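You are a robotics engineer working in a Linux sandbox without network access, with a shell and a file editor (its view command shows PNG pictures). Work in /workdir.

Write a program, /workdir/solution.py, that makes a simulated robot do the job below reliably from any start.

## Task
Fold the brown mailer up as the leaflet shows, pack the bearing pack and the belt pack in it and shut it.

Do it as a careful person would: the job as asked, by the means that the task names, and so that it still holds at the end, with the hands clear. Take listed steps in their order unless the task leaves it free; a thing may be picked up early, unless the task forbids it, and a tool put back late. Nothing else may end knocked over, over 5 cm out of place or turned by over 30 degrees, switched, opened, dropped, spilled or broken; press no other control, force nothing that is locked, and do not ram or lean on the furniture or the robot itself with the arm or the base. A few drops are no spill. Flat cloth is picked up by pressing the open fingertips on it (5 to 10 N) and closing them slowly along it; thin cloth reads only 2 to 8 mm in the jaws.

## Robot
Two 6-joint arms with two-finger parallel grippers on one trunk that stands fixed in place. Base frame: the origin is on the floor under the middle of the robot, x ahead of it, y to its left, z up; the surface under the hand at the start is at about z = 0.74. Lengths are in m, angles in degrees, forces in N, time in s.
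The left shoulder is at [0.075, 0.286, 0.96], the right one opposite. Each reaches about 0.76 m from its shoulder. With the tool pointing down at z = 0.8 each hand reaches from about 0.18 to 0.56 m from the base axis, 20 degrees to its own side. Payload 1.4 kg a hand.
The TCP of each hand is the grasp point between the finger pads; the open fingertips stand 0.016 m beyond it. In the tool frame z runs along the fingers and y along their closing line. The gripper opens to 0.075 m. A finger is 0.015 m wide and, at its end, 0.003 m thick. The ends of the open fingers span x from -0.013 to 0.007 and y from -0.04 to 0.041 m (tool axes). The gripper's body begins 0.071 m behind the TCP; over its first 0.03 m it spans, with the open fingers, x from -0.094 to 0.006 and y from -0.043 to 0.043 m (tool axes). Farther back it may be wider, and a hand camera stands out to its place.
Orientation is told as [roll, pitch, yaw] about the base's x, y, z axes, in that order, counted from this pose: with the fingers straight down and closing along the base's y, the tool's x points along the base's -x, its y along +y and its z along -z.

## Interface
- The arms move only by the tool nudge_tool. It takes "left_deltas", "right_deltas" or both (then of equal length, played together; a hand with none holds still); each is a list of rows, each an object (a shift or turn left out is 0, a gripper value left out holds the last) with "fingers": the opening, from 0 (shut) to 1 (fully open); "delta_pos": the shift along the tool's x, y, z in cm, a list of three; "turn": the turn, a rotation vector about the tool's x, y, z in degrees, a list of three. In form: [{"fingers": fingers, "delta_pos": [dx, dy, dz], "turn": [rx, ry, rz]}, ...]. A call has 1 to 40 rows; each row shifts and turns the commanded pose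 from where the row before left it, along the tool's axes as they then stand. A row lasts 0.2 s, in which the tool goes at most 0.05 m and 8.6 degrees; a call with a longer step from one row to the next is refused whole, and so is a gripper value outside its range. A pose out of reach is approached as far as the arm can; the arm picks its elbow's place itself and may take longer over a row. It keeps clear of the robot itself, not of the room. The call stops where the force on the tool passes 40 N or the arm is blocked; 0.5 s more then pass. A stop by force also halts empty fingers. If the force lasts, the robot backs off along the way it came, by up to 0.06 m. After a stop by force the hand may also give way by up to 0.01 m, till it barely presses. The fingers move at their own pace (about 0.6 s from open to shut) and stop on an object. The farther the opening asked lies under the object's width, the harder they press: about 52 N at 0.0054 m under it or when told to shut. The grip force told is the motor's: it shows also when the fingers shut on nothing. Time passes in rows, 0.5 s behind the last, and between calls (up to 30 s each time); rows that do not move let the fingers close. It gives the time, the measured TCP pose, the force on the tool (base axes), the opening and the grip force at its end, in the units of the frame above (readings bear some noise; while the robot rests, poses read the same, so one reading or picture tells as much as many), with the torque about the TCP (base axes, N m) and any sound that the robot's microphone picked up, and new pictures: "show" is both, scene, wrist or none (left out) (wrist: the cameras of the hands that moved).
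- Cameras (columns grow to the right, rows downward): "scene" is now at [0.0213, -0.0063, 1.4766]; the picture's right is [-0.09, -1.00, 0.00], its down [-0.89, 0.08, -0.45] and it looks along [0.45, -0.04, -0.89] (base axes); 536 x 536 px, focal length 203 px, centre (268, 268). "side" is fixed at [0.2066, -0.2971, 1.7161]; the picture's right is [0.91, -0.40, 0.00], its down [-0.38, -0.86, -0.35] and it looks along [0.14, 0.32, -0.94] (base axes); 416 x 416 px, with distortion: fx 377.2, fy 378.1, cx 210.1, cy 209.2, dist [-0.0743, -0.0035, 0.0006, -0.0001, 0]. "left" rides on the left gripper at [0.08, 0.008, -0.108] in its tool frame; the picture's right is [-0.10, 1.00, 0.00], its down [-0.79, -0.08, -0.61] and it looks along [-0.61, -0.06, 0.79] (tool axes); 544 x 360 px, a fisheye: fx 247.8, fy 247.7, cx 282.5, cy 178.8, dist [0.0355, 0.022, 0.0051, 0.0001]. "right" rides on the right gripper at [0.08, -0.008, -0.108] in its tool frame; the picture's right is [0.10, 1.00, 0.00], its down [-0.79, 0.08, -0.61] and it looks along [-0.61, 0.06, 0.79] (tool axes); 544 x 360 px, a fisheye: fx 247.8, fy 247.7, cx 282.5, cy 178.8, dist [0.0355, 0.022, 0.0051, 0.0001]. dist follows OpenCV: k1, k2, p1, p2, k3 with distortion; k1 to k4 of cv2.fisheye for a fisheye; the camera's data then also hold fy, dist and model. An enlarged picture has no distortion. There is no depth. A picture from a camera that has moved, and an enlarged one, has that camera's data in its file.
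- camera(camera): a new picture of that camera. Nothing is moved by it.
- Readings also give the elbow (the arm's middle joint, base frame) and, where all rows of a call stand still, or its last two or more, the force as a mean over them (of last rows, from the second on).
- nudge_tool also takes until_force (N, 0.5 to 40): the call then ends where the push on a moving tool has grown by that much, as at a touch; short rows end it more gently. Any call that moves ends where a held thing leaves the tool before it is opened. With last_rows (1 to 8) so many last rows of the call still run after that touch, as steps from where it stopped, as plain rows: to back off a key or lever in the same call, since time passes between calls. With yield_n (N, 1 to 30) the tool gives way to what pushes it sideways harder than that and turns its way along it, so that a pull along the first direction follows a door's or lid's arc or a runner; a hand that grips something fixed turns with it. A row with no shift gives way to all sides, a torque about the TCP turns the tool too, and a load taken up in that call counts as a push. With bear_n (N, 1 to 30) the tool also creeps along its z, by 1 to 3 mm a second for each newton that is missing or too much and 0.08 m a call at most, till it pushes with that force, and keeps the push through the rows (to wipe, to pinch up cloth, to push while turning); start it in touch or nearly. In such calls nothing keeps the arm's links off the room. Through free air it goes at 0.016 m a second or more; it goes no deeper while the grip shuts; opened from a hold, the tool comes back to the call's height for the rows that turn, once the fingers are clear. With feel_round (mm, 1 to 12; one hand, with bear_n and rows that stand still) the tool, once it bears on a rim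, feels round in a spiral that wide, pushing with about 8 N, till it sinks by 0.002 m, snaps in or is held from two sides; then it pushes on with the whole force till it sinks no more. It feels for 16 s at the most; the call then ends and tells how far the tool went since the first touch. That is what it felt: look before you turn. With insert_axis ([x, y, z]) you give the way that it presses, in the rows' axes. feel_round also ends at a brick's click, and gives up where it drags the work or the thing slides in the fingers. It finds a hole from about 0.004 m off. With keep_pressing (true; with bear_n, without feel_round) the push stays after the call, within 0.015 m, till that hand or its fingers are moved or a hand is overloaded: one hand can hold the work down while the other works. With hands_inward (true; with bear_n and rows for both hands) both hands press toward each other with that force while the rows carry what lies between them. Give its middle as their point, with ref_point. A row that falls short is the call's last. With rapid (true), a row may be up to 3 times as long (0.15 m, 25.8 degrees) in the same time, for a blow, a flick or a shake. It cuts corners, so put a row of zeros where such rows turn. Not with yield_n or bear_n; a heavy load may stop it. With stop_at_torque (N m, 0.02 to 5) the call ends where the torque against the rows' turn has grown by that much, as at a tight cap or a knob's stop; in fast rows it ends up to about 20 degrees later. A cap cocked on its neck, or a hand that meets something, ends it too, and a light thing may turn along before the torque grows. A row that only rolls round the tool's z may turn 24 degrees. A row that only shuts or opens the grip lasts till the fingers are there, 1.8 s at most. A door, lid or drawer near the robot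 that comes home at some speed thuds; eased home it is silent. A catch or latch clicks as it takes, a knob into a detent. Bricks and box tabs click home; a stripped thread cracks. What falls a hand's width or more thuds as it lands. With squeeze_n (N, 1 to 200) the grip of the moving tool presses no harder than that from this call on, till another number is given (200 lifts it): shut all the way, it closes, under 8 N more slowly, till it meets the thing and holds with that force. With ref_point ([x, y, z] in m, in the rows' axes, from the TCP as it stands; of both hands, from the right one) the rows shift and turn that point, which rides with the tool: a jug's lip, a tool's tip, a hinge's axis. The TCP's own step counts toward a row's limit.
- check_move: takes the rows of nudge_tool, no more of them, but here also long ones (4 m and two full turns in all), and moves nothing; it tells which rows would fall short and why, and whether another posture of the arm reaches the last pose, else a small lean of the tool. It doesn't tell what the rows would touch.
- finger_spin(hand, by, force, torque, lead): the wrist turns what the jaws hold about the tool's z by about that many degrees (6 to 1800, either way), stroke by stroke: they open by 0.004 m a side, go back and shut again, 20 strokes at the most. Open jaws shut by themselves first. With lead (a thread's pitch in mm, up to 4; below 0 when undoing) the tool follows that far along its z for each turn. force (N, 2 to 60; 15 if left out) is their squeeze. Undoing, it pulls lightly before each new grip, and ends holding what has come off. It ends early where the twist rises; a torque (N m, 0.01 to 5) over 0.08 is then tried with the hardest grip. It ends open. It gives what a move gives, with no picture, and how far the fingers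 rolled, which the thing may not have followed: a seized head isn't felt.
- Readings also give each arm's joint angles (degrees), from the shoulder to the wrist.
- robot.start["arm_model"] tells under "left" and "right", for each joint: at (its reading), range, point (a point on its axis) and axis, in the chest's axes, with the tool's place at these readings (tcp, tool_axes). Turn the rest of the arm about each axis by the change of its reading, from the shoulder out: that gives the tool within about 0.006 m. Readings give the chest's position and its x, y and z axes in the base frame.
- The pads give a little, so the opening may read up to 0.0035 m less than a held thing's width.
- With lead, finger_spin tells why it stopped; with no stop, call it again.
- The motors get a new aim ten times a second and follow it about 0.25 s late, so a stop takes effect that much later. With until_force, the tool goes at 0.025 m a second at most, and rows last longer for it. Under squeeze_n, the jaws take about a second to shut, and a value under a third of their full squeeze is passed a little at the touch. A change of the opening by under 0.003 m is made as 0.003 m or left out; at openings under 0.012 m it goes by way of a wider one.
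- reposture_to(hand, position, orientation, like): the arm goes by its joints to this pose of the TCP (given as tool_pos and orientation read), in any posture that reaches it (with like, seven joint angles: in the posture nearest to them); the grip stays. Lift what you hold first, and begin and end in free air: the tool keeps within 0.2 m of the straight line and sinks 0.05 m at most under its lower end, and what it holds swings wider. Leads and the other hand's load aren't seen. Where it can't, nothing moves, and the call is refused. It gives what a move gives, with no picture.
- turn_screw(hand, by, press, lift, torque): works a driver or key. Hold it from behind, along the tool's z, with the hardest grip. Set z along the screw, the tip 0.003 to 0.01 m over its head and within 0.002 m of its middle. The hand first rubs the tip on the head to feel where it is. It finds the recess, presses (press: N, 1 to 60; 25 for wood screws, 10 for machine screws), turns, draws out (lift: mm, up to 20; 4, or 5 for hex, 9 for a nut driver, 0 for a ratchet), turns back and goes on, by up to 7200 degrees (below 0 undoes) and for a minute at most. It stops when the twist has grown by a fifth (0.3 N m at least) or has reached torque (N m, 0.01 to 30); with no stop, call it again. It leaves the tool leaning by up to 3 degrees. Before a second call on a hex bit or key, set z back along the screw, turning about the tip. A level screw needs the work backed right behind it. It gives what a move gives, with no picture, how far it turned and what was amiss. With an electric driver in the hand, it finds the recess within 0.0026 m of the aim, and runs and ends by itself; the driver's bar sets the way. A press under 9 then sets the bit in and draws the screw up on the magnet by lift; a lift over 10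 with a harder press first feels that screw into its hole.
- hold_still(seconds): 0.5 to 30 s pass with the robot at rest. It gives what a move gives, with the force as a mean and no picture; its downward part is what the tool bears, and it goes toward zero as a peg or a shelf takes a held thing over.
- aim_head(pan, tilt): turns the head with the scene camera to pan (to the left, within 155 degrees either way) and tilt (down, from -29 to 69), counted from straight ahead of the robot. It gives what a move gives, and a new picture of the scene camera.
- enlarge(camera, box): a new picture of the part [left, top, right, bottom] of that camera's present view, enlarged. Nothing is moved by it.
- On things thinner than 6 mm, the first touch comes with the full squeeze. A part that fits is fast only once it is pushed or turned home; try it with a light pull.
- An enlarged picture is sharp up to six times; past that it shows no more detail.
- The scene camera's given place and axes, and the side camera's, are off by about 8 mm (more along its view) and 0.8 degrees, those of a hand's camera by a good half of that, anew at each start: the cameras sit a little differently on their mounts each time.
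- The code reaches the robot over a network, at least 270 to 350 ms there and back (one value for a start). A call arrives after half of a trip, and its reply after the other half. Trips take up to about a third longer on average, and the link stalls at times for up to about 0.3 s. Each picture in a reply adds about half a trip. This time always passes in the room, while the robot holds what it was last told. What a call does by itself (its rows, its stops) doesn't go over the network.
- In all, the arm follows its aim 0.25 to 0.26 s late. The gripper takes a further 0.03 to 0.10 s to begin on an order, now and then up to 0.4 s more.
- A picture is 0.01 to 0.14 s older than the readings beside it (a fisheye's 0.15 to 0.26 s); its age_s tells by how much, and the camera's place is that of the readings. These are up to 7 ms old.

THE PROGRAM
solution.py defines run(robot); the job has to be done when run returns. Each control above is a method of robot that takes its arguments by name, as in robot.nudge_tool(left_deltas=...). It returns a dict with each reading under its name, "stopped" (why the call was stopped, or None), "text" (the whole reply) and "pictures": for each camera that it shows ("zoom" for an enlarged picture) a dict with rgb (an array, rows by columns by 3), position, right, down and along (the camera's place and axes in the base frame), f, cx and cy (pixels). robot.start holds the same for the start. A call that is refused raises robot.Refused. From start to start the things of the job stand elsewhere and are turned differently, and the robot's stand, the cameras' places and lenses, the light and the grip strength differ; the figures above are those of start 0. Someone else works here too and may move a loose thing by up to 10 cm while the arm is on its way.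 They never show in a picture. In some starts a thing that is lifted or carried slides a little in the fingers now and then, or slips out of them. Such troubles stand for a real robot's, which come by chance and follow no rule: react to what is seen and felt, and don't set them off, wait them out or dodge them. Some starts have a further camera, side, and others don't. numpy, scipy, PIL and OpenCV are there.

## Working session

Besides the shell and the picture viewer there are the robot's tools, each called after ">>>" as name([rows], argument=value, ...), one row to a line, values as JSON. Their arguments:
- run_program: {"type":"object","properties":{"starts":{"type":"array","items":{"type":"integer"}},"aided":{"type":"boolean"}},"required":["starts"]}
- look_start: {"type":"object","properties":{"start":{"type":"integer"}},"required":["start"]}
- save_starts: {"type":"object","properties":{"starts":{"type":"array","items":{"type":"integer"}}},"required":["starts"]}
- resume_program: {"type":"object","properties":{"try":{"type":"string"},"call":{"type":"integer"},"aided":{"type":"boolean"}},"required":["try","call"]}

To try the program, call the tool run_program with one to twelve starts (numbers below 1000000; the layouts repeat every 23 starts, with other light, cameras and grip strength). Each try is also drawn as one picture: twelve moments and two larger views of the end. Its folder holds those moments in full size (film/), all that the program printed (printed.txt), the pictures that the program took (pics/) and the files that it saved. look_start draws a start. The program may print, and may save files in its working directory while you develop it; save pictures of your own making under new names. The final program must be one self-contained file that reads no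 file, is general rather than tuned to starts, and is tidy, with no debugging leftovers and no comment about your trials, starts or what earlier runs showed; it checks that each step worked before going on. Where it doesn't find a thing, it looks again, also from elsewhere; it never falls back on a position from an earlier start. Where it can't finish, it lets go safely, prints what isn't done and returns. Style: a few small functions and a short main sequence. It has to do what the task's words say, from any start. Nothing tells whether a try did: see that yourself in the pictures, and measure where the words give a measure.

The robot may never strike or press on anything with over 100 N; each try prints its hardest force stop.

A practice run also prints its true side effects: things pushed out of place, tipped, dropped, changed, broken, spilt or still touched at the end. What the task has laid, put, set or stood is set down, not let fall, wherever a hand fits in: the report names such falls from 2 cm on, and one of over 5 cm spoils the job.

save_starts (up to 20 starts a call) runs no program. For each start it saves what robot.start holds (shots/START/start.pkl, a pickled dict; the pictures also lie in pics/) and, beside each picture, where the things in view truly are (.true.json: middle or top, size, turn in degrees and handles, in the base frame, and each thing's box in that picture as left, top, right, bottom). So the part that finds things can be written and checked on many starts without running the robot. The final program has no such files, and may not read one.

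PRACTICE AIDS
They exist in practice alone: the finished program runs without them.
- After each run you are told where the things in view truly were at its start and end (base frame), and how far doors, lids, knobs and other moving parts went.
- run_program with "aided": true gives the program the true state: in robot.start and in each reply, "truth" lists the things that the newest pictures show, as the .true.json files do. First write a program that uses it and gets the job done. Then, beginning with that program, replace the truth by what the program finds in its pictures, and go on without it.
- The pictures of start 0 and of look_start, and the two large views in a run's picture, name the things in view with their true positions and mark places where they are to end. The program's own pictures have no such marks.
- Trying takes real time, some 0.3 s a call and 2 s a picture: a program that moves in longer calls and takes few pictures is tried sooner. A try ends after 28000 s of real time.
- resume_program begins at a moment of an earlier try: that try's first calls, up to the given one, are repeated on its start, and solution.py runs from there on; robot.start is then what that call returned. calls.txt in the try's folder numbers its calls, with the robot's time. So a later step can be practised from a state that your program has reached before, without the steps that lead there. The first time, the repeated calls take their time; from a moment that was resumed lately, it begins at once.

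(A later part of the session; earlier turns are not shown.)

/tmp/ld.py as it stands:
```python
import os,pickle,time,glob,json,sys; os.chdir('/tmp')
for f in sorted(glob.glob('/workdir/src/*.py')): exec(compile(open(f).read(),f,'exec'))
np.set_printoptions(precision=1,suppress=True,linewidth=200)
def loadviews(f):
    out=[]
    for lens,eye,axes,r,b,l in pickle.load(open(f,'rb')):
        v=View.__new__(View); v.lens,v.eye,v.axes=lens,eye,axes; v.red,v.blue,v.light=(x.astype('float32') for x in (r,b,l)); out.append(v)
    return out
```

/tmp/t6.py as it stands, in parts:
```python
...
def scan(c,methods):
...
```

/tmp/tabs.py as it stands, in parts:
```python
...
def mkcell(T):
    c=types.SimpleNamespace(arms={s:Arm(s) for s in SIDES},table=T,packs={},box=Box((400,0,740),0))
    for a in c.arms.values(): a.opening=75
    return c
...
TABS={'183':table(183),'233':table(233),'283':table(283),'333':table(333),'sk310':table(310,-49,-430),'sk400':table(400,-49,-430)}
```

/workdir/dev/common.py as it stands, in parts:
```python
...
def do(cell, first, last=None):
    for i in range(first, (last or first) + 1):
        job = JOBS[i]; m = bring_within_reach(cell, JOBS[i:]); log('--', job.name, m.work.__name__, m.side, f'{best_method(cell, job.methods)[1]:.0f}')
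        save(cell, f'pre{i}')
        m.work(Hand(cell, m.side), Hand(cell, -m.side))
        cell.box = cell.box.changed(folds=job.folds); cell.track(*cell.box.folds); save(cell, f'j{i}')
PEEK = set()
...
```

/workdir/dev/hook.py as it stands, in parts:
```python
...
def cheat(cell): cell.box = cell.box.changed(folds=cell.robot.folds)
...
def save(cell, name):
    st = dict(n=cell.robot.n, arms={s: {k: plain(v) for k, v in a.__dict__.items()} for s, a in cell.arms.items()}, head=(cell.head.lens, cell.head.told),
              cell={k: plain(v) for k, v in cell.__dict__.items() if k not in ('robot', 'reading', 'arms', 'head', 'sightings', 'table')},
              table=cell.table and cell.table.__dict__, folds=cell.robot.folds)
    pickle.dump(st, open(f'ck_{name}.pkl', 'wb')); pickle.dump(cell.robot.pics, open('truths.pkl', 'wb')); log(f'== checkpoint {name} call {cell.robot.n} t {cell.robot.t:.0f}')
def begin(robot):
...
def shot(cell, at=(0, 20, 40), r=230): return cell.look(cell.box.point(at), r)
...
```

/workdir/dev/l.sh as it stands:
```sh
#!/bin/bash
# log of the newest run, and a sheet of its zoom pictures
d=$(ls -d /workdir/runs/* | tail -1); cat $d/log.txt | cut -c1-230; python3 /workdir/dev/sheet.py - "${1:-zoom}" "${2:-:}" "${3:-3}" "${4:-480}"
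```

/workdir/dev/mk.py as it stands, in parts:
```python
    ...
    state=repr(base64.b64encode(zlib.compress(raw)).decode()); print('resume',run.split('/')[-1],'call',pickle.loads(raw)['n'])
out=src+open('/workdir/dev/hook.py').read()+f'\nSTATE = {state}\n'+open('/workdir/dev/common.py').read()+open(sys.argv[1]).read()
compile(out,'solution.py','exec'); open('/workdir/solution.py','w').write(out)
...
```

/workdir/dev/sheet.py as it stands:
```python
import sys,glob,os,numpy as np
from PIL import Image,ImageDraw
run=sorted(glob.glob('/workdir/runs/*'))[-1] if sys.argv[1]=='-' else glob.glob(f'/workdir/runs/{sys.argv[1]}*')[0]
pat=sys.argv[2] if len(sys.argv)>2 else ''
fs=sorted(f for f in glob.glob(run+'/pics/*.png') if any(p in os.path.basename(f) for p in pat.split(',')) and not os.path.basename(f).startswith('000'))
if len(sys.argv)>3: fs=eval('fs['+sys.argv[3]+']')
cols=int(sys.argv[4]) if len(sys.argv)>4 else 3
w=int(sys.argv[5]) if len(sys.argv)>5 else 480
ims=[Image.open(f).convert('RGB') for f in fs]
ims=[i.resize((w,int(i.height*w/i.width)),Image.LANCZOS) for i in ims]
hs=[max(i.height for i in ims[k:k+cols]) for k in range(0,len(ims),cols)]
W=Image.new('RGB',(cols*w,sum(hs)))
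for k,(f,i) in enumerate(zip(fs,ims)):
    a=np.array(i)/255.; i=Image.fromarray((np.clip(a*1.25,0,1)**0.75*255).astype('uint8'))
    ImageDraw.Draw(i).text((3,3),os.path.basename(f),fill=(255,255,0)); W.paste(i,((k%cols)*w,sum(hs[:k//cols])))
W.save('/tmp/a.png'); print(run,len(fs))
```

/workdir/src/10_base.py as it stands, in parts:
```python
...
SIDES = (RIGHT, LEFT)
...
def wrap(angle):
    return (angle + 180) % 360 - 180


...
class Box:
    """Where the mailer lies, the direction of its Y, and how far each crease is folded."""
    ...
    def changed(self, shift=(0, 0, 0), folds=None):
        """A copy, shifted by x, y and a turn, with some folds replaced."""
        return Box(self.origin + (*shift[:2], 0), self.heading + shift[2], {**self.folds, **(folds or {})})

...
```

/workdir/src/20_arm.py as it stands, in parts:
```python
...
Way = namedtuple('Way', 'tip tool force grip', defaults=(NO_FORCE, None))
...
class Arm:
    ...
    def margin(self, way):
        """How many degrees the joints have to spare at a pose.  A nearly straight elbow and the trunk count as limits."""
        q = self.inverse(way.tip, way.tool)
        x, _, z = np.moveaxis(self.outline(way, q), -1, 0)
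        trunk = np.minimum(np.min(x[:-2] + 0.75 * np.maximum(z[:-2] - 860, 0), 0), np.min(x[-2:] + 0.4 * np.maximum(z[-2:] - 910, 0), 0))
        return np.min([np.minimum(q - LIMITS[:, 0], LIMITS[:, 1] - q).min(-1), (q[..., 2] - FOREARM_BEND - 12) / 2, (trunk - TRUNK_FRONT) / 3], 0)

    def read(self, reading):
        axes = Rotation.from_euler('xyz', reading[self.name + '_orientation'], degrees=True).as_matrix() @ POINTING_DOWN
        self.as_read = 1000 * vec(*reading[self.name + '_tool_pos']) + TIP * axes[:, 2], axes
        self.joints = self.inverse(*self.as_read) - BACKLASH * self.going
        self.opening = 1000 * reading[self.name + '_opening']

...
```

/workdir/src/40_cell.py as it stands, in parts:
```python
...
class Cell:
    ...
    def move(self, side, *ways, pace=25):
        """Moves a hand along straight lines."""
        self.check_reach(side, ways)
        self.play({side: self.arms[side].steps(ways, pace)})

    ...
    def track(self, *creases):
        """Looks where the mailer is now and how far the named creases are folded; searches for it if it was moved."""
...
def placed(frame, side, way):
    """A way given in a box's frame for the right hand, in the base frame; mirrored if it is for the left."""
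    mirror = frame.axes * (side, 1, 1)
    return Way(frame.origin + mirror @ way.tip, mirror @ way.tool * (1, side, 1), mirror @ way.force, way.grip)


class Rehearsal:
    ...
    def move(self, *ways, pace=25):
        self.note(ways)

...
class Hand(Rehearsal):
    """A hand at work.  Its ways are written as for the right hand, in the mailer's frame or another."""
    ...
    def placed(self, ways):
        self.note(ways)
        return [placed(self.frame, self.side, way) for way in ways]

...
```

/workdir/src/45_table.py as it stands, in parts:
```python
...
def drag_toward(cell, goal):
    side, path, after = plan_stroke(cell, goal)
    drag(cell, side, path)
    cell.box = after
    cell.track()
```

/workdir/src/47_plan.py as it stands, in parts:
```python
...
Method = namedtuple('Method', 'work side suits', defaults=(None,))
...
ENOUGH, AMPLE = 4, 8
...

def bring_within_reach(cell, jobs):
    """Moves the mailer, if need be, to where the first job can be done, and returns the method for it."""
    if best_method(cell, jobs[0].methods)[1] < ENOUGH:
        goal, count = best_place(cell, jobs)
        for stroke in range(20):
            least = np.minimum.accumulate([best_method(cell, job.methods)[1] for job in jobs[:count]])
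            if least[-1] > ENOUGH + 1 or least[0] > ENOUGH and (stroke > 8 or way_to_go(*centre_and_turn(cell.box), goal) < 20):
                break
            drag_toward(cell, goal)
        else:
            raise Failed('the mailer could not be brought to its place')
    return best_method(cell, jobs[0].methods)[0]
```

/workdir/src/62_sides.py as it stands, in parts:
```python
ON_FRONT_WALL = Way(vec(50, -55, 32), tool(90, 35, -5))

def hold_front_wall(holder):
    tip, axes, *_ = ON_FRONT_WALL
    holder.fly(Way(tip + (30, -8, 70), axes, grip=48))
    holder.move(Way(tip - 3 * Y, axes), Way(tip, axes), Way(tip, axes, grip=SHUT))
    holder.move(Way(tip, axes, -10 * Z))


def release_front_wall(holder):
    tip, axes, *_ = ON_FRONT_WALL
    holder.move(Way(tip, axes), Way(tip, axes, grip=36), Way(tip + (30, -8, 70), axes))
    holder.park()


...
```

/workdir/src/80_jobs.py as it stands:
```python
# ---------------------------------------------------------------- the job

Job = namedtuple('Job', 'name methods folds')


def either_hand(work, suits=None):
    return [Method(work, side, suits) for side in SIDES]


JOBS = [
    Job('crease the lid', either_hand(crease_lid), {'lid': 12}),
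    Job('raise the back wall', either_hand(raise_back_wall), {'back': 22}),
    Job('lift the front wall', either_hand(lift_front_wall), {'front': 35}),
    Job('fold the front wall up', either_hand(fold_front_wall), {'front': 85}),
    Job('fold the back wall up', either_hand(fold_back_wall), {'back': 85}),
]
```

```bash
cd /workdir; cat src/45_table.py; cat /tmp/tabs.py /tmp/t6.py
```

```text
# ---------------------------------------------------------------- the table, and dragging the mailer about on it
# Places on the table are complex numbers here.

def flat(points):
    return points[..., 0] + 1j * points[..., 1]


def raised(place, height):
    return vec(place.real, place.imag, height)


class Table:
    """The table's front edge and right end, and the room on it."""

    def __init__(self, views, box):
        green = np.any([is_table(*from_above(view, box.origin[2])) for view in views], 0).astype('uint8')
        _, labels, stats, _ = cv2.connectedComponentsWithStats(cv2.morphologyEx(green, cv2.MORPH_OPEN, np.ones((5, 5))))
        top = labels == 1 + stats[1:, cv2.CC_STAT_AREA].argmax()
        hull = flat(cv2.convexHull(GRID[top].astype('float32'))[:, 0].astype(float))
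        sides = np.roll(hull, -1) - hull
        inward = 1j * sides / abs(sides)
        front = (abs(sides) * ((hull / inward).real > 0)).argmax()
        self.inward, self.edge = inward[front], (hull[front] / inward[front]).real - CELL / 2
        self.end = np.percentile((flat(GRID[top]) / self.inward).imag, 0.3)
        under_card = np.isfinite(box.first_hit(box.origin + 1e5 * Z, np.c_[GRID.reshape(-1, 2), np.zeros(top.size)]))
        self.free = top | (self.depth(flat(GRID)) < 8) | (cv2.dilate(under_card.reshape(top.shape).astype('uint8'), np.ones((7, 7))) > 0)
        self.clear(0, 0)

    def depth(self, places):
        """How far behind the front edge."""
        return (places / self.inward).real - self.edge

    def from_end(self, places):
        """How far to the left of the right end, where a wall stands."""
        return (places / self.inward).imag - self.end

    def clear(self, place, radius):
        self.free |= abs(flat(GRID) - place) < radius
        outside, inside = (cv2.distanceTransform(mask.astype('uint8'), cv2.DIST_L2, 5) for mask in (self.free, ~self.free))
        self.distances = CELL * (outside - inside)

    def room(self, places, height=0):
        """How far it is to the nearest thing that is not to be moved; such things are low, or lean away."""
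        index = [np.clip(((part - first) / CELL + 0.5).astype(int), 0, size - 1)
                 for part, first, size in zip((places.real, places.imag), GRID[0, 0], GRID.shape)]
        return np.minimum(self.distances[tuple(index)] + 0.25 * height, self.from_end(places))


GYRATION, DRAG_FORCE, CARD_FRICTION = 150, 6, 0.35
DRAG_SPOTS = np.array([complex(x, y) for x in range(-180, 181, 30) for y in range(-30, 31, 30) if abs(x) != 90] +
                      [complex(x, y) for x in range(-60, 61, 30) for y in (-85, 80, 125, 155, 185)])


def footprint(box):
    """Points of the mailer's outline seen from above, from its centre of mass."""
    hull = cv2.convexHull(box.local(box.edges()[0])[:, :2].astype('float32'))[:, 0]
    return flat(border(cv2.approxPolyDP(hull, 3, True)[:, 0].astype(float), 22)[0] - box.middle())


def centre_and_turn(box):
    return flat(box.point(box.middle())), flat(box.axes[:, 0])


def room_for(cell, places):
    return np.min([cell.table.room(places)] + [abs(places - flat(pack.origin)) - 40 for pack in cell.packs.values()], 0)


def way_to_go(centre, turn, goal):
    """About how far the mailer has yet to be dragged; turning it also shifts it."""
    goal_centre, goal_turn = centre_and_turn(goal)
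    shift, swing = abs(centre - goal_centre), 125 * abs(np.angle(turn / goal_turn))
    return np.maximum(shift, swing) + 0.3 * (shift + swing)


def plan_stroke(cell, goal):
    """The best stroke of one fingertip, behind which the card trails: the hand, the tip's path and the mailer after it."""
    table, box = cell.table, cell.box
    centre, turn = centre_and_turn(box)
    spots = DRAG_SPOTS[(DRAG_SPOTS.imag < 40) | (box.folds.get('back', 0) < 5)]
    lever = (spots - flat(box.middle()))[:, None, None]
    pull, length = np.exp(1j * np.radians(np.arange(0, 360, 15)))[:, None], np.r_[0:320:10]
    rate = (pull * lever.conj()).imag / (abs(lever) ** 2 + GYRATION ** 2) + 1e-9
    turns = turn * np.exp(1j * rate * length)
    centres = centre + (pull - 1j * rate * lever) * (turns - turn) / (1j * rate)
    tips = centres + turns * lever
    rooms = np.min([room_for(cell, centres + turns * point) for point in footprint(box)], 0)
    safe = ((rooms >= min(14, rooms[0, 0, 0] - 3)) & (table.depth(centres) > min(60, table.depth(centre) - 3))
            & (table.depth(tips) > 12) & (table.from_end(tips) > 90) & (tips.real > 205))
    costs = []
    for side in SIDES:
        reach = tips - flat(cell.arms[side].shoulder)
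        fine = safe & (abs(reach) > 220) & (abs(reach) < 620) & (table.room(tips + 60 * reach / abs(reach)) > 25)
        costs.append(np.where(np.cumprod(fine, -1), way_to_go(centres, turns, goal) + 0.03 * length + 0.01 * abs(reach), np.inf))
    hand, spot, way, end = np.unravel_index(np.argmin(costs), np.shape(costs))
    if end == 0:
        raise Failed('there is no room to move the mailer')
    after = box.changed((0, 0, np.degrees(np.angle(turns[spot, way, end] / turn))))
    after.origin += raised(centres[spot, way, end] - centre_and_turn(after)[0], 0)
    return SIDES[hand], tips[spot, way, :end + 1], after


def reaching(arm, point, force=NO_FORCE):
    """A way to a point with the sail away from the shoulder, leaning back as far as the distance needs."""
    reach = (point - arm.shoulder)[:2]
    return Way(point, spin((bearing(*reach) - 90) * Z) @ tool(0, np.interp(np.linalg.norm(reach), (430, 630), (0, 38))), force, SHUT)


def drag(cell, side, path):
    """Presses a fingertip on the card and draws it along the path."""
    arm = cell.arms[side]
    points = [raised(place, cell.box.origin[2] + CARD) for place in (*path, 1.6 * path[-1] - 0.6 * path[-2])]
    cell.fly({side: [reaching(arm, points[0] + 45 * Z)]})
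    cell.move(side, *[reaching(arm, points[0] + height * Z, -force * Z) for height, force in ((10, 0), (0, 0), (0, 0), (0, DRAG_FORCE))], pace=12)
    offset = (arm.pose()[0] - points[0]) * (1, 1, 0)
    cell.move(side, *[reaching(arm, b + offset, DRAG_FORCE * (CARD_FRICTION * unit(b - a) - Z)) for a, b in zip(points, points[1:])],
              reaching(arm, points[-1] + offset, DRAG_FORCE * (CARD_FRICTION * unit(points[-1] - points[-2]) - Z)),
              reaching(arm, points[-1] + offset), reaching(arm, points[-1] + offset + 45 * Z), pace=15)
    cell.park(side)


def drag_toward(cell, goal):
    side, path, after = plan_stroke(cell, goal)
    drag(cell, side, path)
    cell.box = after
    cell.track()


exec(open('/tmp/ld.py').read())
import types
def table(edge,ang=0,end=-431):
    T=Table.__new__(Table); T.inward=np.exp(1j*np.radians(ang)); T.edge=edge; T.end=end
    T.free=T.depth(flat(GRID))<400; T.clear(0,0); return T
def mkcell(T):
    c=types.SimpleNamespace(arms={s:Arm(s) for s in SIDES},table=T,packs={},box=Box((400,0,740),0))
    for a in c.arms.values(): a.opening=75
    return c
xs,ys,hs=np.arange(200,620,10),np.arange(-460,200,20),np.arange(-180,180,10)
P=np.array([(x,y,h) for x in xs for y in ys for h in hs],float)
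ORG=np.c_[P[:,:2],np.full(len(P),740.)]; AX=np.array([spin((h-90)*Z) for h in hs])[np.tile(np.arange(len(hs)),len(xs)*len(ys))]
def feas(c,jobs,folds={},extra=None,support=40):
    b=Box((0,0,740),0,folds); turn=flat(AX[:,:,0]); cen=flat(ORG)+turn*flat(MIDDLE)
    room=np.min([c.table.room(cen+turn*p) for p in footprint(b)],0)
    ok=(room>10)&(c.table.depth(cen)>support)
    if extra is not None: ok&=extra(c)
    out=np.full(len(P),-99.)
    out[ok]=np.min([np.max([comfort(c,ORG[ok],AX[ok],rehearse(j,s)) for s in ss],0) for j,ss in jobs],0)
    return out
def show(name,out):
    s=''
    for h in hs:
        m=np.where(P[:,2]==h,out,-99); i=m.argmax()
        if m[i]>=4: s+=f' {h}:{m[i]:.0f}({P[i,0]:.0f},{P[i,1]:.0f})'
    print(name,s if s else f'none, best {out.max():.0f} at {P[out.argmax()]}')
TABS={'183':table(183),'233':table(233),'283':table(283),'333':table(333),'sk310':table(310,-49,-430),'sk400':table(400,-49,-430)}
exec(open('/tmp/tabs.py').read())
def scan(c,methods):
    table=c.table; box=c.box
    depth, along, turn = (part.ravel() for part in np.meshgrid(np.arange(5, 330, 10), np.arange(100, 800, 20), np.arange(-180, 180, 10)))
    origins, turns = (table.edge + depth + 1j * (table.end + along)) * table.inward, table.inward * np.exp(1j * np.radians(turn - 90))
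    centres = origins + turns * flat(box.middle())
    free = (np.min([room_for(cell_, centres + turns * point) for cell_ in [c] for point in footprint(box)], 0) > 16) & (table.depth(centres) > 45)
    fr=frames_at(c,origins[free],turns[free]); out=np.max([comfort(c,m,fr) for m in methods],0); s=''
    for h in np.unique(turn):
        m=np.where(turn[free]==h,out,-99); i=m.argmax()
        if m[i]>=4: s+=f' {h}:{m[i]:.0f}({fr.origin[i,0]:.0f},{fr.origin[i,1]:.0f})'
    return s or f'none {out.max():.0f}'
if __name__=='__main__':
  for hs,hb,ho in ((90,35,-10),(90,45,-10),(45,45,0),(135,45,0)):
    for sail in (90,-90):
        def w(hand,holder):
            holder.press(vec(0, 88, 5), tool(hs,hb,ho), HOLD, SHUT)
            lift_edge(hand, vec(10, 110.5, 1.5), Y, 154, tool(sail, 15, 8 * sin(sail)), 42); hand.leave(); holder.leave()
        print(hs,hb,ho,sail,scan(mkcell(TABS['sk400']),either_hand(w)))
```

```bash
cd /workdir; python3 - <<'EOF'
s=open('src/80_jobs.py').read()
s=s.replace('''{'back': 85}),
]''','''{'back': 79, 'lid': 16}),
    *[Job('fold two ears in', [Method(fold_ears, side)], {('front ear', side): 85, ('back ear', side): 85}) for side in SIDES],
    *[Job('roll a side wall in', [Method(roll_side_wall, side)], {(kind, side): 90 for kind in ('outer', 'rim', 'inner')}) for side in SIDES],
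]''')
open('src/80_jobs.py','w').write(s)
s=open('src/47_plan.py').read()
s=s.replace("            drag_toward(cell, goal)\n","            (carry_toward if cell.box.folds.get('front', 0) > 60 else drag_toward)(cell, goal)\n")
s=s.replace('''def bring_within_reach''','''def carry_toward(cell, goal):
    """Takes the mailer by its front wall and slides it toward the goal, as far as the better hand can."""
    shift = np.r_[(goal.origin - cell.box.origin)[:2], wrap(goal.heading - cell.box.heading)]
    frames = [cell.box.changed(share * shift) for share in np.linspace(0, 1, 13)]
    paths = {side: [placed(frame, side, ON_FRONT_WALL) for frame in frames] for side in SIDES}
    spare = {side: np.minimum.accumulate([cell.arms[side].margin(way) for way in paths[side]]) for side in SIDES}
    side = max(SIDES, key=lambda side: np.clip(spare[side], 0, AMPLE).sum())
    count = max(1, (spare[side] > 1).sum())
    hold_front_wall(Hand(cell, side), 0)
    cell.move(side, *paths[side][:count], pace=15)
    cell.box = frames[count - 1]
    release_front_wall(Hand(cell, side))
    cell.track()


def bring_within_reach''')
open('src/47_plan.py','w').write(s)
s=open('src/62_sides.py').read()
s=s.replace("def hold_front_wall(holder):","def hold_front_wall(holder, force=10):").replace("Way(tip, axes, -10 * Z))","Way(tip, axes, -force * Z))")
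open('src/62_sides.py','w').write(s)
EOF
cat > /tmp/t7.py <<'EOF'
__name__='x'; exec(open('/tmp/t6.py').read())
for t in TABS:
    c=mkcell(TABS[t]); c.box=Box((400,0,740),0,{'front':80,'back':80,'lid':16}); print(t)
    for j in JOBS[5:]: print('  ',j.name,j.methods[0].side,scan(c,j.methods)[:200])
EOF
time python3 /tmp/t7.py
```

```text
183
   fold two ears in 1  -30:13(428,9) -20:20(418,49) -10:20(398,29) 0:19(378,9) 10:12(358,-31) 20:5(338,-11)
   fold two ears in -1  -20:5(338,-51) -10:12(358,-171) 0:19(378,-131) 10:20(398,-111) 20:20(418,-51) 30:13(428,-11)
   roll a side wall in 1  -20:8(448,109) -10:17(438,29) 0:13(408,29) 10:9(378,29) 20:7(348,29)
   roll a side wall in -1  -20:7(348,-91) -10:9(378,-151) 0:13(408,-151) 10:17(438,-131) 20:8(448,49)
233
   fold two ears in 1  -40:4(428,-31) -30:13(428,9) -20:20(418,49) -10:20(398,29) 0:20(378,9) 10:17(368,69) 20:5(338,-11)
   fold two ears in -1  -20:5(338,-51) -10:17(368,-51) 0:20(378,-131) 10:20(398,-111) 20:20(418,-51) 30:20(478,49) 40:8(448,69)
   roll a side wall in 1  -20:18(498,29) -10:20(458,29) 0:20(428,49) 10:14(388,49) 20:8(348,29)
   roll a side wall in -1  -20:8(348,-91) -10:14(388,-91) 0:20(428,-31) 10:20(458,-91) 20:20(498,69) 30:6(478,149)
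283
   fold two ears in 1  -40:4(428,-31) -30:13(428,9) -20:20(418,49) -10:20(398,29) 0:20(378,9) 10:17(368,69) 20:5(338,-11)
   fold two ears in -1  -20:5(338,-51) -10:17(368,-51) 0:20(378,-131) 10:20(398,-111) 20:20(418,-51) 30:20(478,49) 40:10(458,69)
   roll a side wall in 1  -30:10(518,-11) -20:20(508,29) -10:20(458,29) 0:20(428,49) 10:14(388,49) 20:8(348,29)
   roll a side wall in -1  -20:8(348,-91) -10:14(388,-91) 0:20(428,-31) 10:20(458,-91) 20:20(508,-31) 30:10(518,29)
333
   fold two ears in 1  -40:4(428,-31) -30:13(428,9) -20:20(418,49) -10:20(398,29) 0:20(378,9) 10:17(368,69)
   fold two ears in -1  -10:17(368,-51) 0:20(378,-131) 10:20(398,-111) 20:20(418,-51) 30:20(478,49) 40:10(458,69)
   roll a side wall in 1  -30:10(518,-11) -20:20(508,29) -10:20(458,29) 0:20(428,49) 10:14(388,49)
   roll a side wall in -1  -10:14(388,-91) 0:20(428,-31) 10:20(458,-91) 20:20(508,-31) 30:10(518,29)
sk310
   fold two ears in 1  10:10(465,-93) 20:20(473,-72) 30:20(445,-70) 40:20(430,-83) 50:10(400,-109)
   fold two ears in -1  40:17(361,-156) 50:20(383,-151) 60:20(400,-109) 70:18(497,-38) 80:5(497,-38)
   roll a side wall in 1  20:11(500,-102) 30:20(485,-115) 40:20(450,-106) 50:17(415,-96) 60:8(370,-136)
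   roll a side wall in -1  30:4(340,-162) 40:12(385,-123) 50:18(422,-104) 60:20(458,-85) 70:17(497,-38) 80:5(497,-38)
sk400
   fold two ears in 1  20:12(459,-177) 30:20(459,-177)
   fold two ears in -1  50:10(414,-217) 60:12(489,-151) 70:6(556,-106)
   roll a side wall in 1  20:8(474,-164) 30:17(474,-164) 40:14(429,-204)
   roll a side wall in -1  50:4(399,-230) 60:9(474,-164) 70:5(541,-119)
real	0m9.559s
user	0m9.399s
sys	0m0.288s
```

```bash
cd /workdir; python3 - <<'EOF'
s=open('dev/common.py').read()
s=s.replace("cell.box = cell.box.changed(folds=job.folds); cell.track(*cell.box.folds); save(cell, f'j{i}')","cell.box = cell.box.changed(folds=job.folds); shot(cell, (0, 20, 40), 190); cheat(cell); cell.track(); save(cell, f'j{i}')")
open('dev/common.py','w').write(s)
EOF
cat > dev/x.py <<'EOF'
def run(robot):
    cell = begin(robot); PEEK.update(['push_ear']); cheat(cell)
    do(cell, 5, 6)
    PEEK.update(['roll_side_wall'])
    do(cell, 7)
EOF
python3 dev/mk.py dev/x.py 043 j4; grep -E "goal|--" /tmp/log.txt
```

```text
resume 043_start0 call 138
dry run: worst margin [np.float64(17.304425389599327), ('left', array([-185.,   83.,   43.]))]
  goal [417.7  27.7 740.3] -0 4
-- fold two ears in fold_ears 1 20
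-- fold two ears in fold_ears -1 17
-- roll a side wall in roll_side_wall 1 15
```

>>> resume_program(try="043_start0", call=138, aided=true)

```text
start 0: the program ran to its end; ended at 554 s after 86 calls; force stops 0; side effects: none; picture: runs/046_start0/film.png
truly, at the start (base frame, m): brown mailer middle [0.391, -0.078, 0.741], turned -73.0 degrees; bearing pack middle [0.341, 0.198, 0.748], turned -30.0 degrees; brown mailer inside top [0.395, -0.077, 0.743], turned -73.0 degrees; belt pack middle [0.318, -0.303, 0.748], turned -83.0 degrees; brown mailer right front ear middle [0.347, -0.205, 0.741], turned to -0.0 degrees (shut 90.0, open 0.0); brown mailer left front ear middle [0.283, 0.001, 0.741], turned to -0.0 degrees (shut 90.0, open 0.0); brown mailer left inner wall middle [0.337, 0.095, 0.741], turned to 0.0 degrees (shut 90.0, open 0.0); brown mailer left wall top middle [0.347, 0.065, 0.741], turned to 0.0 degrees (shut 90.0, open 0.0); brown mailer right outer wall middle [0.426, -0.19, 0.741], turned to -0.0 degrees (shut 90.0, open 0.0); brown mailer right wall top middle [0.436, -0.221, 0.741], turned to 0.0 degrees (shut 90.0, open 0.0); brown mailer left outer wall middle [0.356, 0.034, 0.741], turned to -0.0 degrees (shut 90.0, open 0.0); brown mailer front wall middle [0.314, -0.102, 0.741], turned to 0.0 degrees (shut 90.0, open 0.0); brown mailer right inner wall middle [0.445, -0.252, 0.741], turned to 0.0 degrees (shut 90.0, open 0.0); brown mailer left back ear middle [0.436, 0.049, 0.741], turned to 0.0 degrees (shut 90.0, open 0.0); brown mailer right back ear middle [0.5, -0.157, 0.741], turned to 0.0 degrees (shut 90.0, open 0.0); brown mailer back wall middle [0.469, -0.054, 0.741], turned to -0.0 degrees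 (shut 90.0, open 0.0)
truly, at the end (base frame, m): brown mailer middle [0.43, 0.036, 0.741], turned -90.0 degrees; bearing pack middle [0.301, 0.347, 0.748], turned 11.0 degrees; brown mailer inside top [0.434, 0.036, 0.743], turned -90.0 degrees; belt pack middle [0.671, -0.308, 0.748], turned -1.0 degrees; silicone sock middle [0.323, 0.498, 0.75], turned -90.0 degrees; brown mailer left inner wall middle [0.429, 0.217, 0.743], turned to 0.1 degrees (shut 90.0, open 0.0); brown mailer left front ear middle [0.395, 0.125, 0.772], turned to 77.8 degrees (shut 90.0, open 0.0); brown mailer left wall top middle [0.429, 0.186, 0.742], turned to -0.1 degrees (shut 90.0, open 0.0); brown mailer right inner wall middle [0.431, -0.134, 0.773], turned to -0.2 degrees (shut 90.0, open 0.0); brown mailer left outer wall middle [0.43, 0.153, 0.742], turned to 0.9 degrees (shut 90.0, open 0.0); brown mailer left lid wing middle [0.501, 0.134, 0.848], turned to -0.0 degrees (shut 90.0, open 0.0); brown mailer right wall top middle [0.431, -0.113, 0.749], turned to 43.9 degrees (shut 90.0, open 0.0); brown mailer right front ear middle [0.396, -0.054, 0.772], turned to 77.4 degrees (shut 90.0, open 0.0); brown mailer left back ear middle [0.469, 0.125, 0.775], turned to 78.7 degrees (shut 90.0, open 0.0); brown mailer front wall middle [0.373, 0.035, 0.77], turned to 81.1 degrees (shut 90.0, open 0.0); brown mailer right outer wall middle [0.431, -0.082, 0.744], turned to 5.1 degrees (shut 90.0, open 0.0)
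truly, parts that move: brown mailer right front ear turns from 90 (shut) to 0 (open) degrees: -0 at the start, -23.2 to 142.5 on the way, 77.4 at the end; brown mailer left front ear turns from 90 (shut) to 0 (open) degrees: -0 at the start, -23.2 to 143.9 on the way, 77.8 at the end; brown mailer left inner wall turns from 90 (shut) to 0 (open) degrees: 0 at the start, 0 to 0.2 on the way, 0.1 at the end; brown mailer left wall top turns from 90 (shut) to 0 (open) degrees: 0 at the start, -0.1 to 0 on the way, -0.1 at the end; brown mailer right outer wall turns from 90 (shut) to 0 (open) degrees: -0 at the start, -0 to 21.8 on the way, 5.1 at the end; brown mailer right wall top turns from 90 (shut) to 0 (open) degrees: 0 at the start, -0.6 to 79.8 on the way, 43.9 at the end; brown mailer left outer wall turns from 90 (shut) to 0 (open) degrees: -0 at the start, -0 to 0.9 on the way, 0.9 at the end; brown mailer front wall turns from 90 (shut) to 0 (open) degrees: 0 at the start, 0 to 86.6 on the way, 81.1 at the end
```

```bash
cd /workdir; dev/l.sh zoom -9: 3 400 | grep -v -E "aim \[ *-?[23][0-9][0-9]\. .*190\.\]"
```

```text
  goal [417.7  27.7 740.3] -0 4
139 350s r aim [ 80. -63. 102.] err [1.5 0.2 3.1] F [ 0. -8. -0.] o 48.0 
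140 353s r aim [ 50. -55.  32.] err [ 2.4 -2.1  1.9] F [ 1. -6.  2.] o 2.4 g 51
141 354s r aim [ 50. -55.  32.] err [ 2.3 -2.1  1.9] F [ 1. -5.  1.] o 2.4 g 52
142 358s r aim [ 20. -69.  32.] err [4.9 4.6 1.6] F [ 1.  7. -1.] o 2.4 g 52
143 360s r aim [ 80. -63. 102.] err [-0.1  0.1  2.7] F [-1. -1. -4.] o 36.4 
  [145] TRUE [0.423, 0.033, 0.741] 0.0 tilt 0 frontEL=-23 frontER=-23 front=81 backEL=-5
  seen [425.3  27.6 740.3] -0.2 lid=16 back=79 front=75 frontER=-23 rimR=-1 innerR=1 outerR=-0 innerL=0 rimL=-0 outerL=0 frontEL=-23 backER=-5 backEL=-5 wingR=-0 wingL=-0 tuck=1
-- fold two ears in fold_ears 1 19
== checkpoint pre5 call 145 t 364
146 369s l aim [-80. -63. 102.] err [-1.1  1.1  0.7] F [-2. -5.  1.] o 48.0 
147 372s l aim [-50. -55.  32.] err [-1.6 -1.2 -0.3] F [-2. -5.  2.] o 2.4 g 52
148 374s l aim [-50. -55.  32.] err [-2.6 -3.2 -2.2] F [-0.  2. 15.] o 2.4 g 52
  [149] TRUE [0.424, 0.033, 0.742] 0.0 tilt 0 frontEL=-23 front=86 backEL=-5 back=73 lid=15 frontER=-23
  seen [425.3  27.4 740.3] 0.1 lid=16 back=74 front=75 frontER=-23 rimR=-1 innerR=1 outerR=-0 innerL=0 rimL=-0 outerL=0 frontEL=-23 backER=-5 backEL=-5 wingR=-0 wingL=-0 tuck=1
150 378s r aim [185.  83.  43.] err [ 2.2 -4.1 -5.1] F [ 0. -9.  1.] o 0.0 
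151 385s r aim [83. 22. 31.] err [ 8.8  2.3 -1.3] F [ 3. -5.  5.] o 0.0 
  [152] TRUE [0.424, 0.033, 0.742] 0.0 tilt 0 backER=86 frontEL=-23 front=86 frontER=-23 back=74 backEL=-5
153 390s r aim [192.  40.  52.] err [1.9 1.7 0.4] F [-1. -1. -5.] o 0.0 
  [154] TRUE [0.424, 0.033, 0.742] 0.0 tilt 0 frontEL=-23 front=86 backER=45 backEL=-5 back=74
155 395s r aim [194.  46.  50.] err [ 5.3 -0.3 -1.1] F [-0.  6. -4.] o 0.0 
156 400s r aim [54. 39. 27.] err [ 8.8 -2.6 -5.6] F [ 5. -6.  3.] o 0.0 
  [157] TRUE [0.424, 0.033, 0.742] 1.0 tilt 0 backER=143 frontEL=-23 front=86 back=70 frontER=-23 lid=15
158 404s r aim [177.  26.  55.] err [ 1.3 -3.6 -1.7] F [-2.  6. -4.] o 0.0 
  [159] TRUE [0.424, 0.033, 0.742] 1.0 tilt 0 frontEL=-23 front=86 backER=77 frontER=-23 backEL=-5 back=70
160 407s r aim [180. -84.  46.] err [ 1.8 -3.7 -1.7] F [-0.  5. -4.] o 0.0 
161 412s r aim [ 54. -36.  25.] err [9.8 9.8 0. ] F [-3.  6. -2.] o 0.0 
  [162] TRUE [0.425, 0.033, 0.742] 1.0 tilt 0 frontER=142 frontEL=-23 front=86 backER=77 back=70 backEL=-5
163 416s r aim [177. -23.  51.] err [-0.7 -1.7 -1. ] F [-2.  6. -4.] o 0.0 
  [164] TRUE [0.425, 0.033, 0.742] 1.0 tilt 0 frontEL=-23 front=86 frontER=77 backER=77 backEL=-5 back=70
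166 424s l aim [-80. -63. 102.] err [ 2.1 -0.9 -0.4] F [ 1. -1. -4.] o 36.4 
  [168] TRUE [0.425, 0.033, 0.741] 1.0 tilt 0 frontEL=-23 frontER=77 front=81 backEL=-5
  [169] TRUE [0.425, 0.033, 0.741] 1.0 tilt 0 frontEL=-23 frontER=77 front=81 backEL=-5
  seen [426.1  27.8 740.3] 0.7 lid=15 back=70 front=81 frontER=77 rimR=-1 innerR=1 outerR=0 innerL=0 rimL=-0 outerL=1 frontEL=-23 backER=77 backEL=-5 wingR=-0 wingL=-0 tuck=1
== checkpoint j5 call 169 t 428
-- fold two ears in fold_ears -1 16
== checkpoint pre6 call 169 t 428
170 433s r aim [ 80. -63. 102.] err [ 2.7  0.2 -0.9] F [ 3. -5. -0.] o 47.6 
171 436s r aim [ 50. -55.  32.] err [ 6.5 -1.8 -2.8] F [ 4. -5.  1.] o 2.4 g 52
172 438s r aim [ 50. -55.  32.] err [ 8.9 -3.4 -6.3] F [ 2. -2. 14.] o 2.4 g 52
  [173] TRUE [0.424, 0.033, 0.742] 0.0 tilt 0 frontER=44 front=85 backER=77 back=69 lid=15 frontEL=-23
  seen [425.6  27.3 740.3] -0.5 lid=15 back=70 front=81 frontER=77 rimR=-1 innerR=1 outerR=0 innerL=0 rimL=-0 outerL=1 frontEL=-23 backER=77 backEL=-5 wingR=-0 wingL=-0 tuck=1
174 442s l aim [-185.   83.   43.] err [ 2.8 -4.8 -6.4] F [ 3. -8.  2.] o 0.0 
175 449s l aim [-83.  22.  31.] err [-4.5  0.1 -4.6] F [-1.  3. -4.] o 0.0 
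  [176] TRUE [0.425, 0.032, 0.742] -1.0 tilt 0 backEL=95 frontER=43 front=86 frontEL=-23 backER=77 back=82
177 454s l aim [-192.   40.   52.] err [ 1.1 -0.6 -2.9] F [ 1. -1. -4.] o 0.0 
  [178] TRUE [0.425, 0.032, 0.742] -1.0 tilt 0 frontER=43 front=86 backER=77 backEL=50 back=74
179 459s l aim [-194.   46.   50.] err [ 1.3 -0.4 -3.8] F [-1.  6. -3.] o 0.0 
180 464s l aim [-54.  39.  27.] err [-3.5 -3.3 -5.1] F [-4. -6.  3.] o 0.0 
  [181] TRUE [0.425, 0.032, 0.741] -1.0 tilt 0 backEL=146 frontER=43 front=86 back=69 backER=77 frontEL=-23 lid=15
182 468s l aim [-177.   26.   55.] err [ 0.4 -5.  -4.1] F [ 2.  4. -3.] o 0.0 
  [183] TRUE [0.425, 0.032, 0.741] -1.0 tilt 0 frontER=43 front=86 backER=77 backEL=79 frontEL=-23
184 470s l aim [-180.  -84.   46.] err [ 0.1 -0.3  0.1] F [-1.  5. -4.] o 0.0 
185 476s l aim [-54. -36.  25.] err [-1.8 12.3  2.1] F [ 1.  6. -2.] o 0.0 
  [186] TRUE [0.425, 0.032, 0.742] -1.0 tilt 0 frontEL=144 frontER=43 front=86 backEL=79 backER=77 back=69
187 480s l aim [-177.  -23.   51.] err [-0.6  4.2 -0.8] F [ 1.  0. -5.] o 0.0 
  [188] TRUE [0.425, 0.032, 0.741] -1.0 tilt 0 frontER=43 front=86 backER=77 frontEL=78 backEL=79 back=69
190 488s r aim [ 81. -61. 102.] err [-1.7 -0.7  0.4] F [-1. -1. -4.] o 36.0 
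  [192] TRUE [0.425, 0.032, 0.741] -1.0 tilt 0 frontEL=78 frontER=61 backEL=79 front=81
  [193] TRUE [0.425, 0.032, 0.741] -1.0 tilt 0 frontEL=78 frontER=61 backEL=79 front=81
  seen [426.5  26.7 740.3] -1.2 lid=15 back=69 front=81 frontER=61 rimR=-1 innerR=1 outerR=1 innerL=0 rimL=-0 outerL=0 frontEL=78 backER=77 backEL=79 wingR=-0 wingL=-0 tuck=1
== checkpoint j6 call 193 t 492
-- roll a side wall in roll_side_wall 1 15
== checkpoint pre7 call 193 t 492
194 497s l aim [-80. -63. 102.] err [-2.4  2.6 -1.8] F [-2. -4.  1.] o 48.0 
195 500s l aim [-50. -55.  32.] err [-1.6 -2.5 -4.4] F [-3. -3.  1.] o 2.0 g 52
196 502s l aim [-50. -55.  32.] err [-3.5 -4.1 -6.3] F [-1. -0. 13.] o 2.0 g 52
  [197] TRUE [0.423, 0.032, 0.742] -1.0 tilt 0 frontEL=78 front=87 backEL=79 back=69 frontER=61 lid=15 backER=77
  seen [424.6  26.5 740.3] -1.0 lid=15 back=70 front=81 frontER=61 rimR=-1 innerR=1 outerR=1 innerL=0 rimL=-0 outerL=0 frontEL=78 backER=77 backEL=79 wingR=-0 wingL=-0 tuck=1
198 506s r aim [165. 131. 154.] err [ 2.9 -0.  -2.4] F [  0. -11.   0.] o 0.0 
199 512s r aim [165. 117. 161.] err [ 1.1 -1.6 -4.2] F [-1. -1. -5.] o 0.0 
  [200] TRUE [0.423, 0.032, 0.742] -1.0 tilt 0 frontEL=78 front=87 backEL=79 back=80 lid=16 frontER=61 backER=77
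201 515s r aim [245. -20.  40.] err [-1.5 -3.  -1. ] F [ 1.  4. -4.] o 0.0 
202 517s l aim [-50. -49.  64.] err [ 0.2  3.1 -1.9] F [ 0.  0. -4.] o 2.0 g 52
  [203] TRUE [0.431, 0.029, 0.76] 0.0 tilt 19 frontEL=78 front=66 backEL=79 back=74 frontER=61
204 520s r aim [186. -10.  24.] err [ 6.4 -1.5 -5.1] F [ 2. -1. -5.] o 0.0 
  [205] TRUE [0.432, 0.037, 0.758] 0.0 tilt 18 frontEL=78 innerR=3 front=67 rimR=3 outerR=6 backEL=79 frontER=61 backER=77 back=73
206 523s l aim [-50. -53.  32.] err [-6.4  1.3 -6. ] F [-3.  1. 18.] o 2.4 g 51
  [207] TRUE [0.431, 0.037, 0.742] 1.0 tilt 0 frontEL=78 innerR=6 front=85 rimR=7 outerR=10 backEL=79 frontER=61 back=73 backER=77
  [208] TRUE [0.431, 0.037, 0.742] 1.0 tilt 0 frontEL=78 innerR=6 front=85 rimR=7 outerR=10 backEL=79 frontER=61 back=73 backER=77
  seen [432.1  31.4 740.3] 0.8 lid=15 back=70 front=81 frontER=61 rimR=-1 innerR=1 outerR=16 innerL=0 rimL=-0 outerL=0 frontEL=78 backER=77 backEL=79 wingR=-0 wingL=-0 tuck=1
209 528s r aim [ 91. -10. 102.] err [ 33.9 -10.7 -27.5] F [ 8. -5. -5.] o 0.0 
  [210] TRUE [0.431, 0.037, 0.742] 1.0 tilt 0 frontEL=78 innerR=11 front=83 frontER=65 rimR=80 outerR=22 backER=77 backEL=79 back=73
211 533s r aim [ 72. -10.  46.] err [ 13.7 -14.9 -15.9] F [0. 0. 3.] o 59.2 
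  [212] TRUE [0.43, 0.036, 0.742] 0.0 tilt 0 frontER=67 frontEL=78 outerR=5 front=84 backER=77 rimR=44 backEL=79 back=73
213 535s r aim [ 73. -10.  28.] err [ 0.8  0.1 -0.4] F [ 5. -4.  2.] o 39.2 
  [214] TRUE [0.43, 0.036, 0.742] 0.0 tilt 0 frontER=81 frontEL=78 outerR=5 backER=77 front=84 rimR=44 backEL=79 back=73
215 538s r aim [ 85. -10.  30.] err [-1.1  2.2  0. ] F [-6.  6. -0.] o 2.0 g 52
  [216] TRUE [0.43, 0.036, 0.742] 0.0 tilt 0 frontER=92 frontEL=78 outerR=5 backER=77 front=84 rimR=44 backEL=79 back=73
217 540s r aim [ 85. -10.  30.] err [-0.8 -1.2 -2.2] F [-5.  5. -2.] o 40.0 
  [218] TRUE [0.43, 0.036, 0.742] 0.0 tilt 0 frontER=77 frontEL=78 outerR=5 backER=77 front=84 rimR=44 backEL=79 back=73
219 542s r aim [ 85. -50.  87.] err [ 0.7  1.3 -1.6] F [-5.  6. -1.] o 40.0 
221 548s l aim [-77. -66. 102.] err [3.3 3.7 2.8] F [ 0. -1. -4.] o 36.0 
  [223] TRUE [0.43, 0.036, 0.741] 0.0 tilt 0 frontEL=78 rimR=44 frontER=77 backEL=79 front=81 outerR=5
  [224] TRUE [0.43, 0.036, 0.741] 0.0 tilt 0 frontEL=78 rimR=44 frontER=77 backEL=79 front=81 outerR=5
  seen [431.4  30.3 740.3] -0.2 lid=16 back=73 front=81 frontER=77 rimR=44 innerR=-0 outerR=5 innerL=0 rimL=-0 outerL=1 frontEL=78 backER=77 backEL=79 wingR=-0 wingL=-0 tuck=1
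== checkpoint j7 call 224 t 552
/workdir/runs/046_start0 9
```

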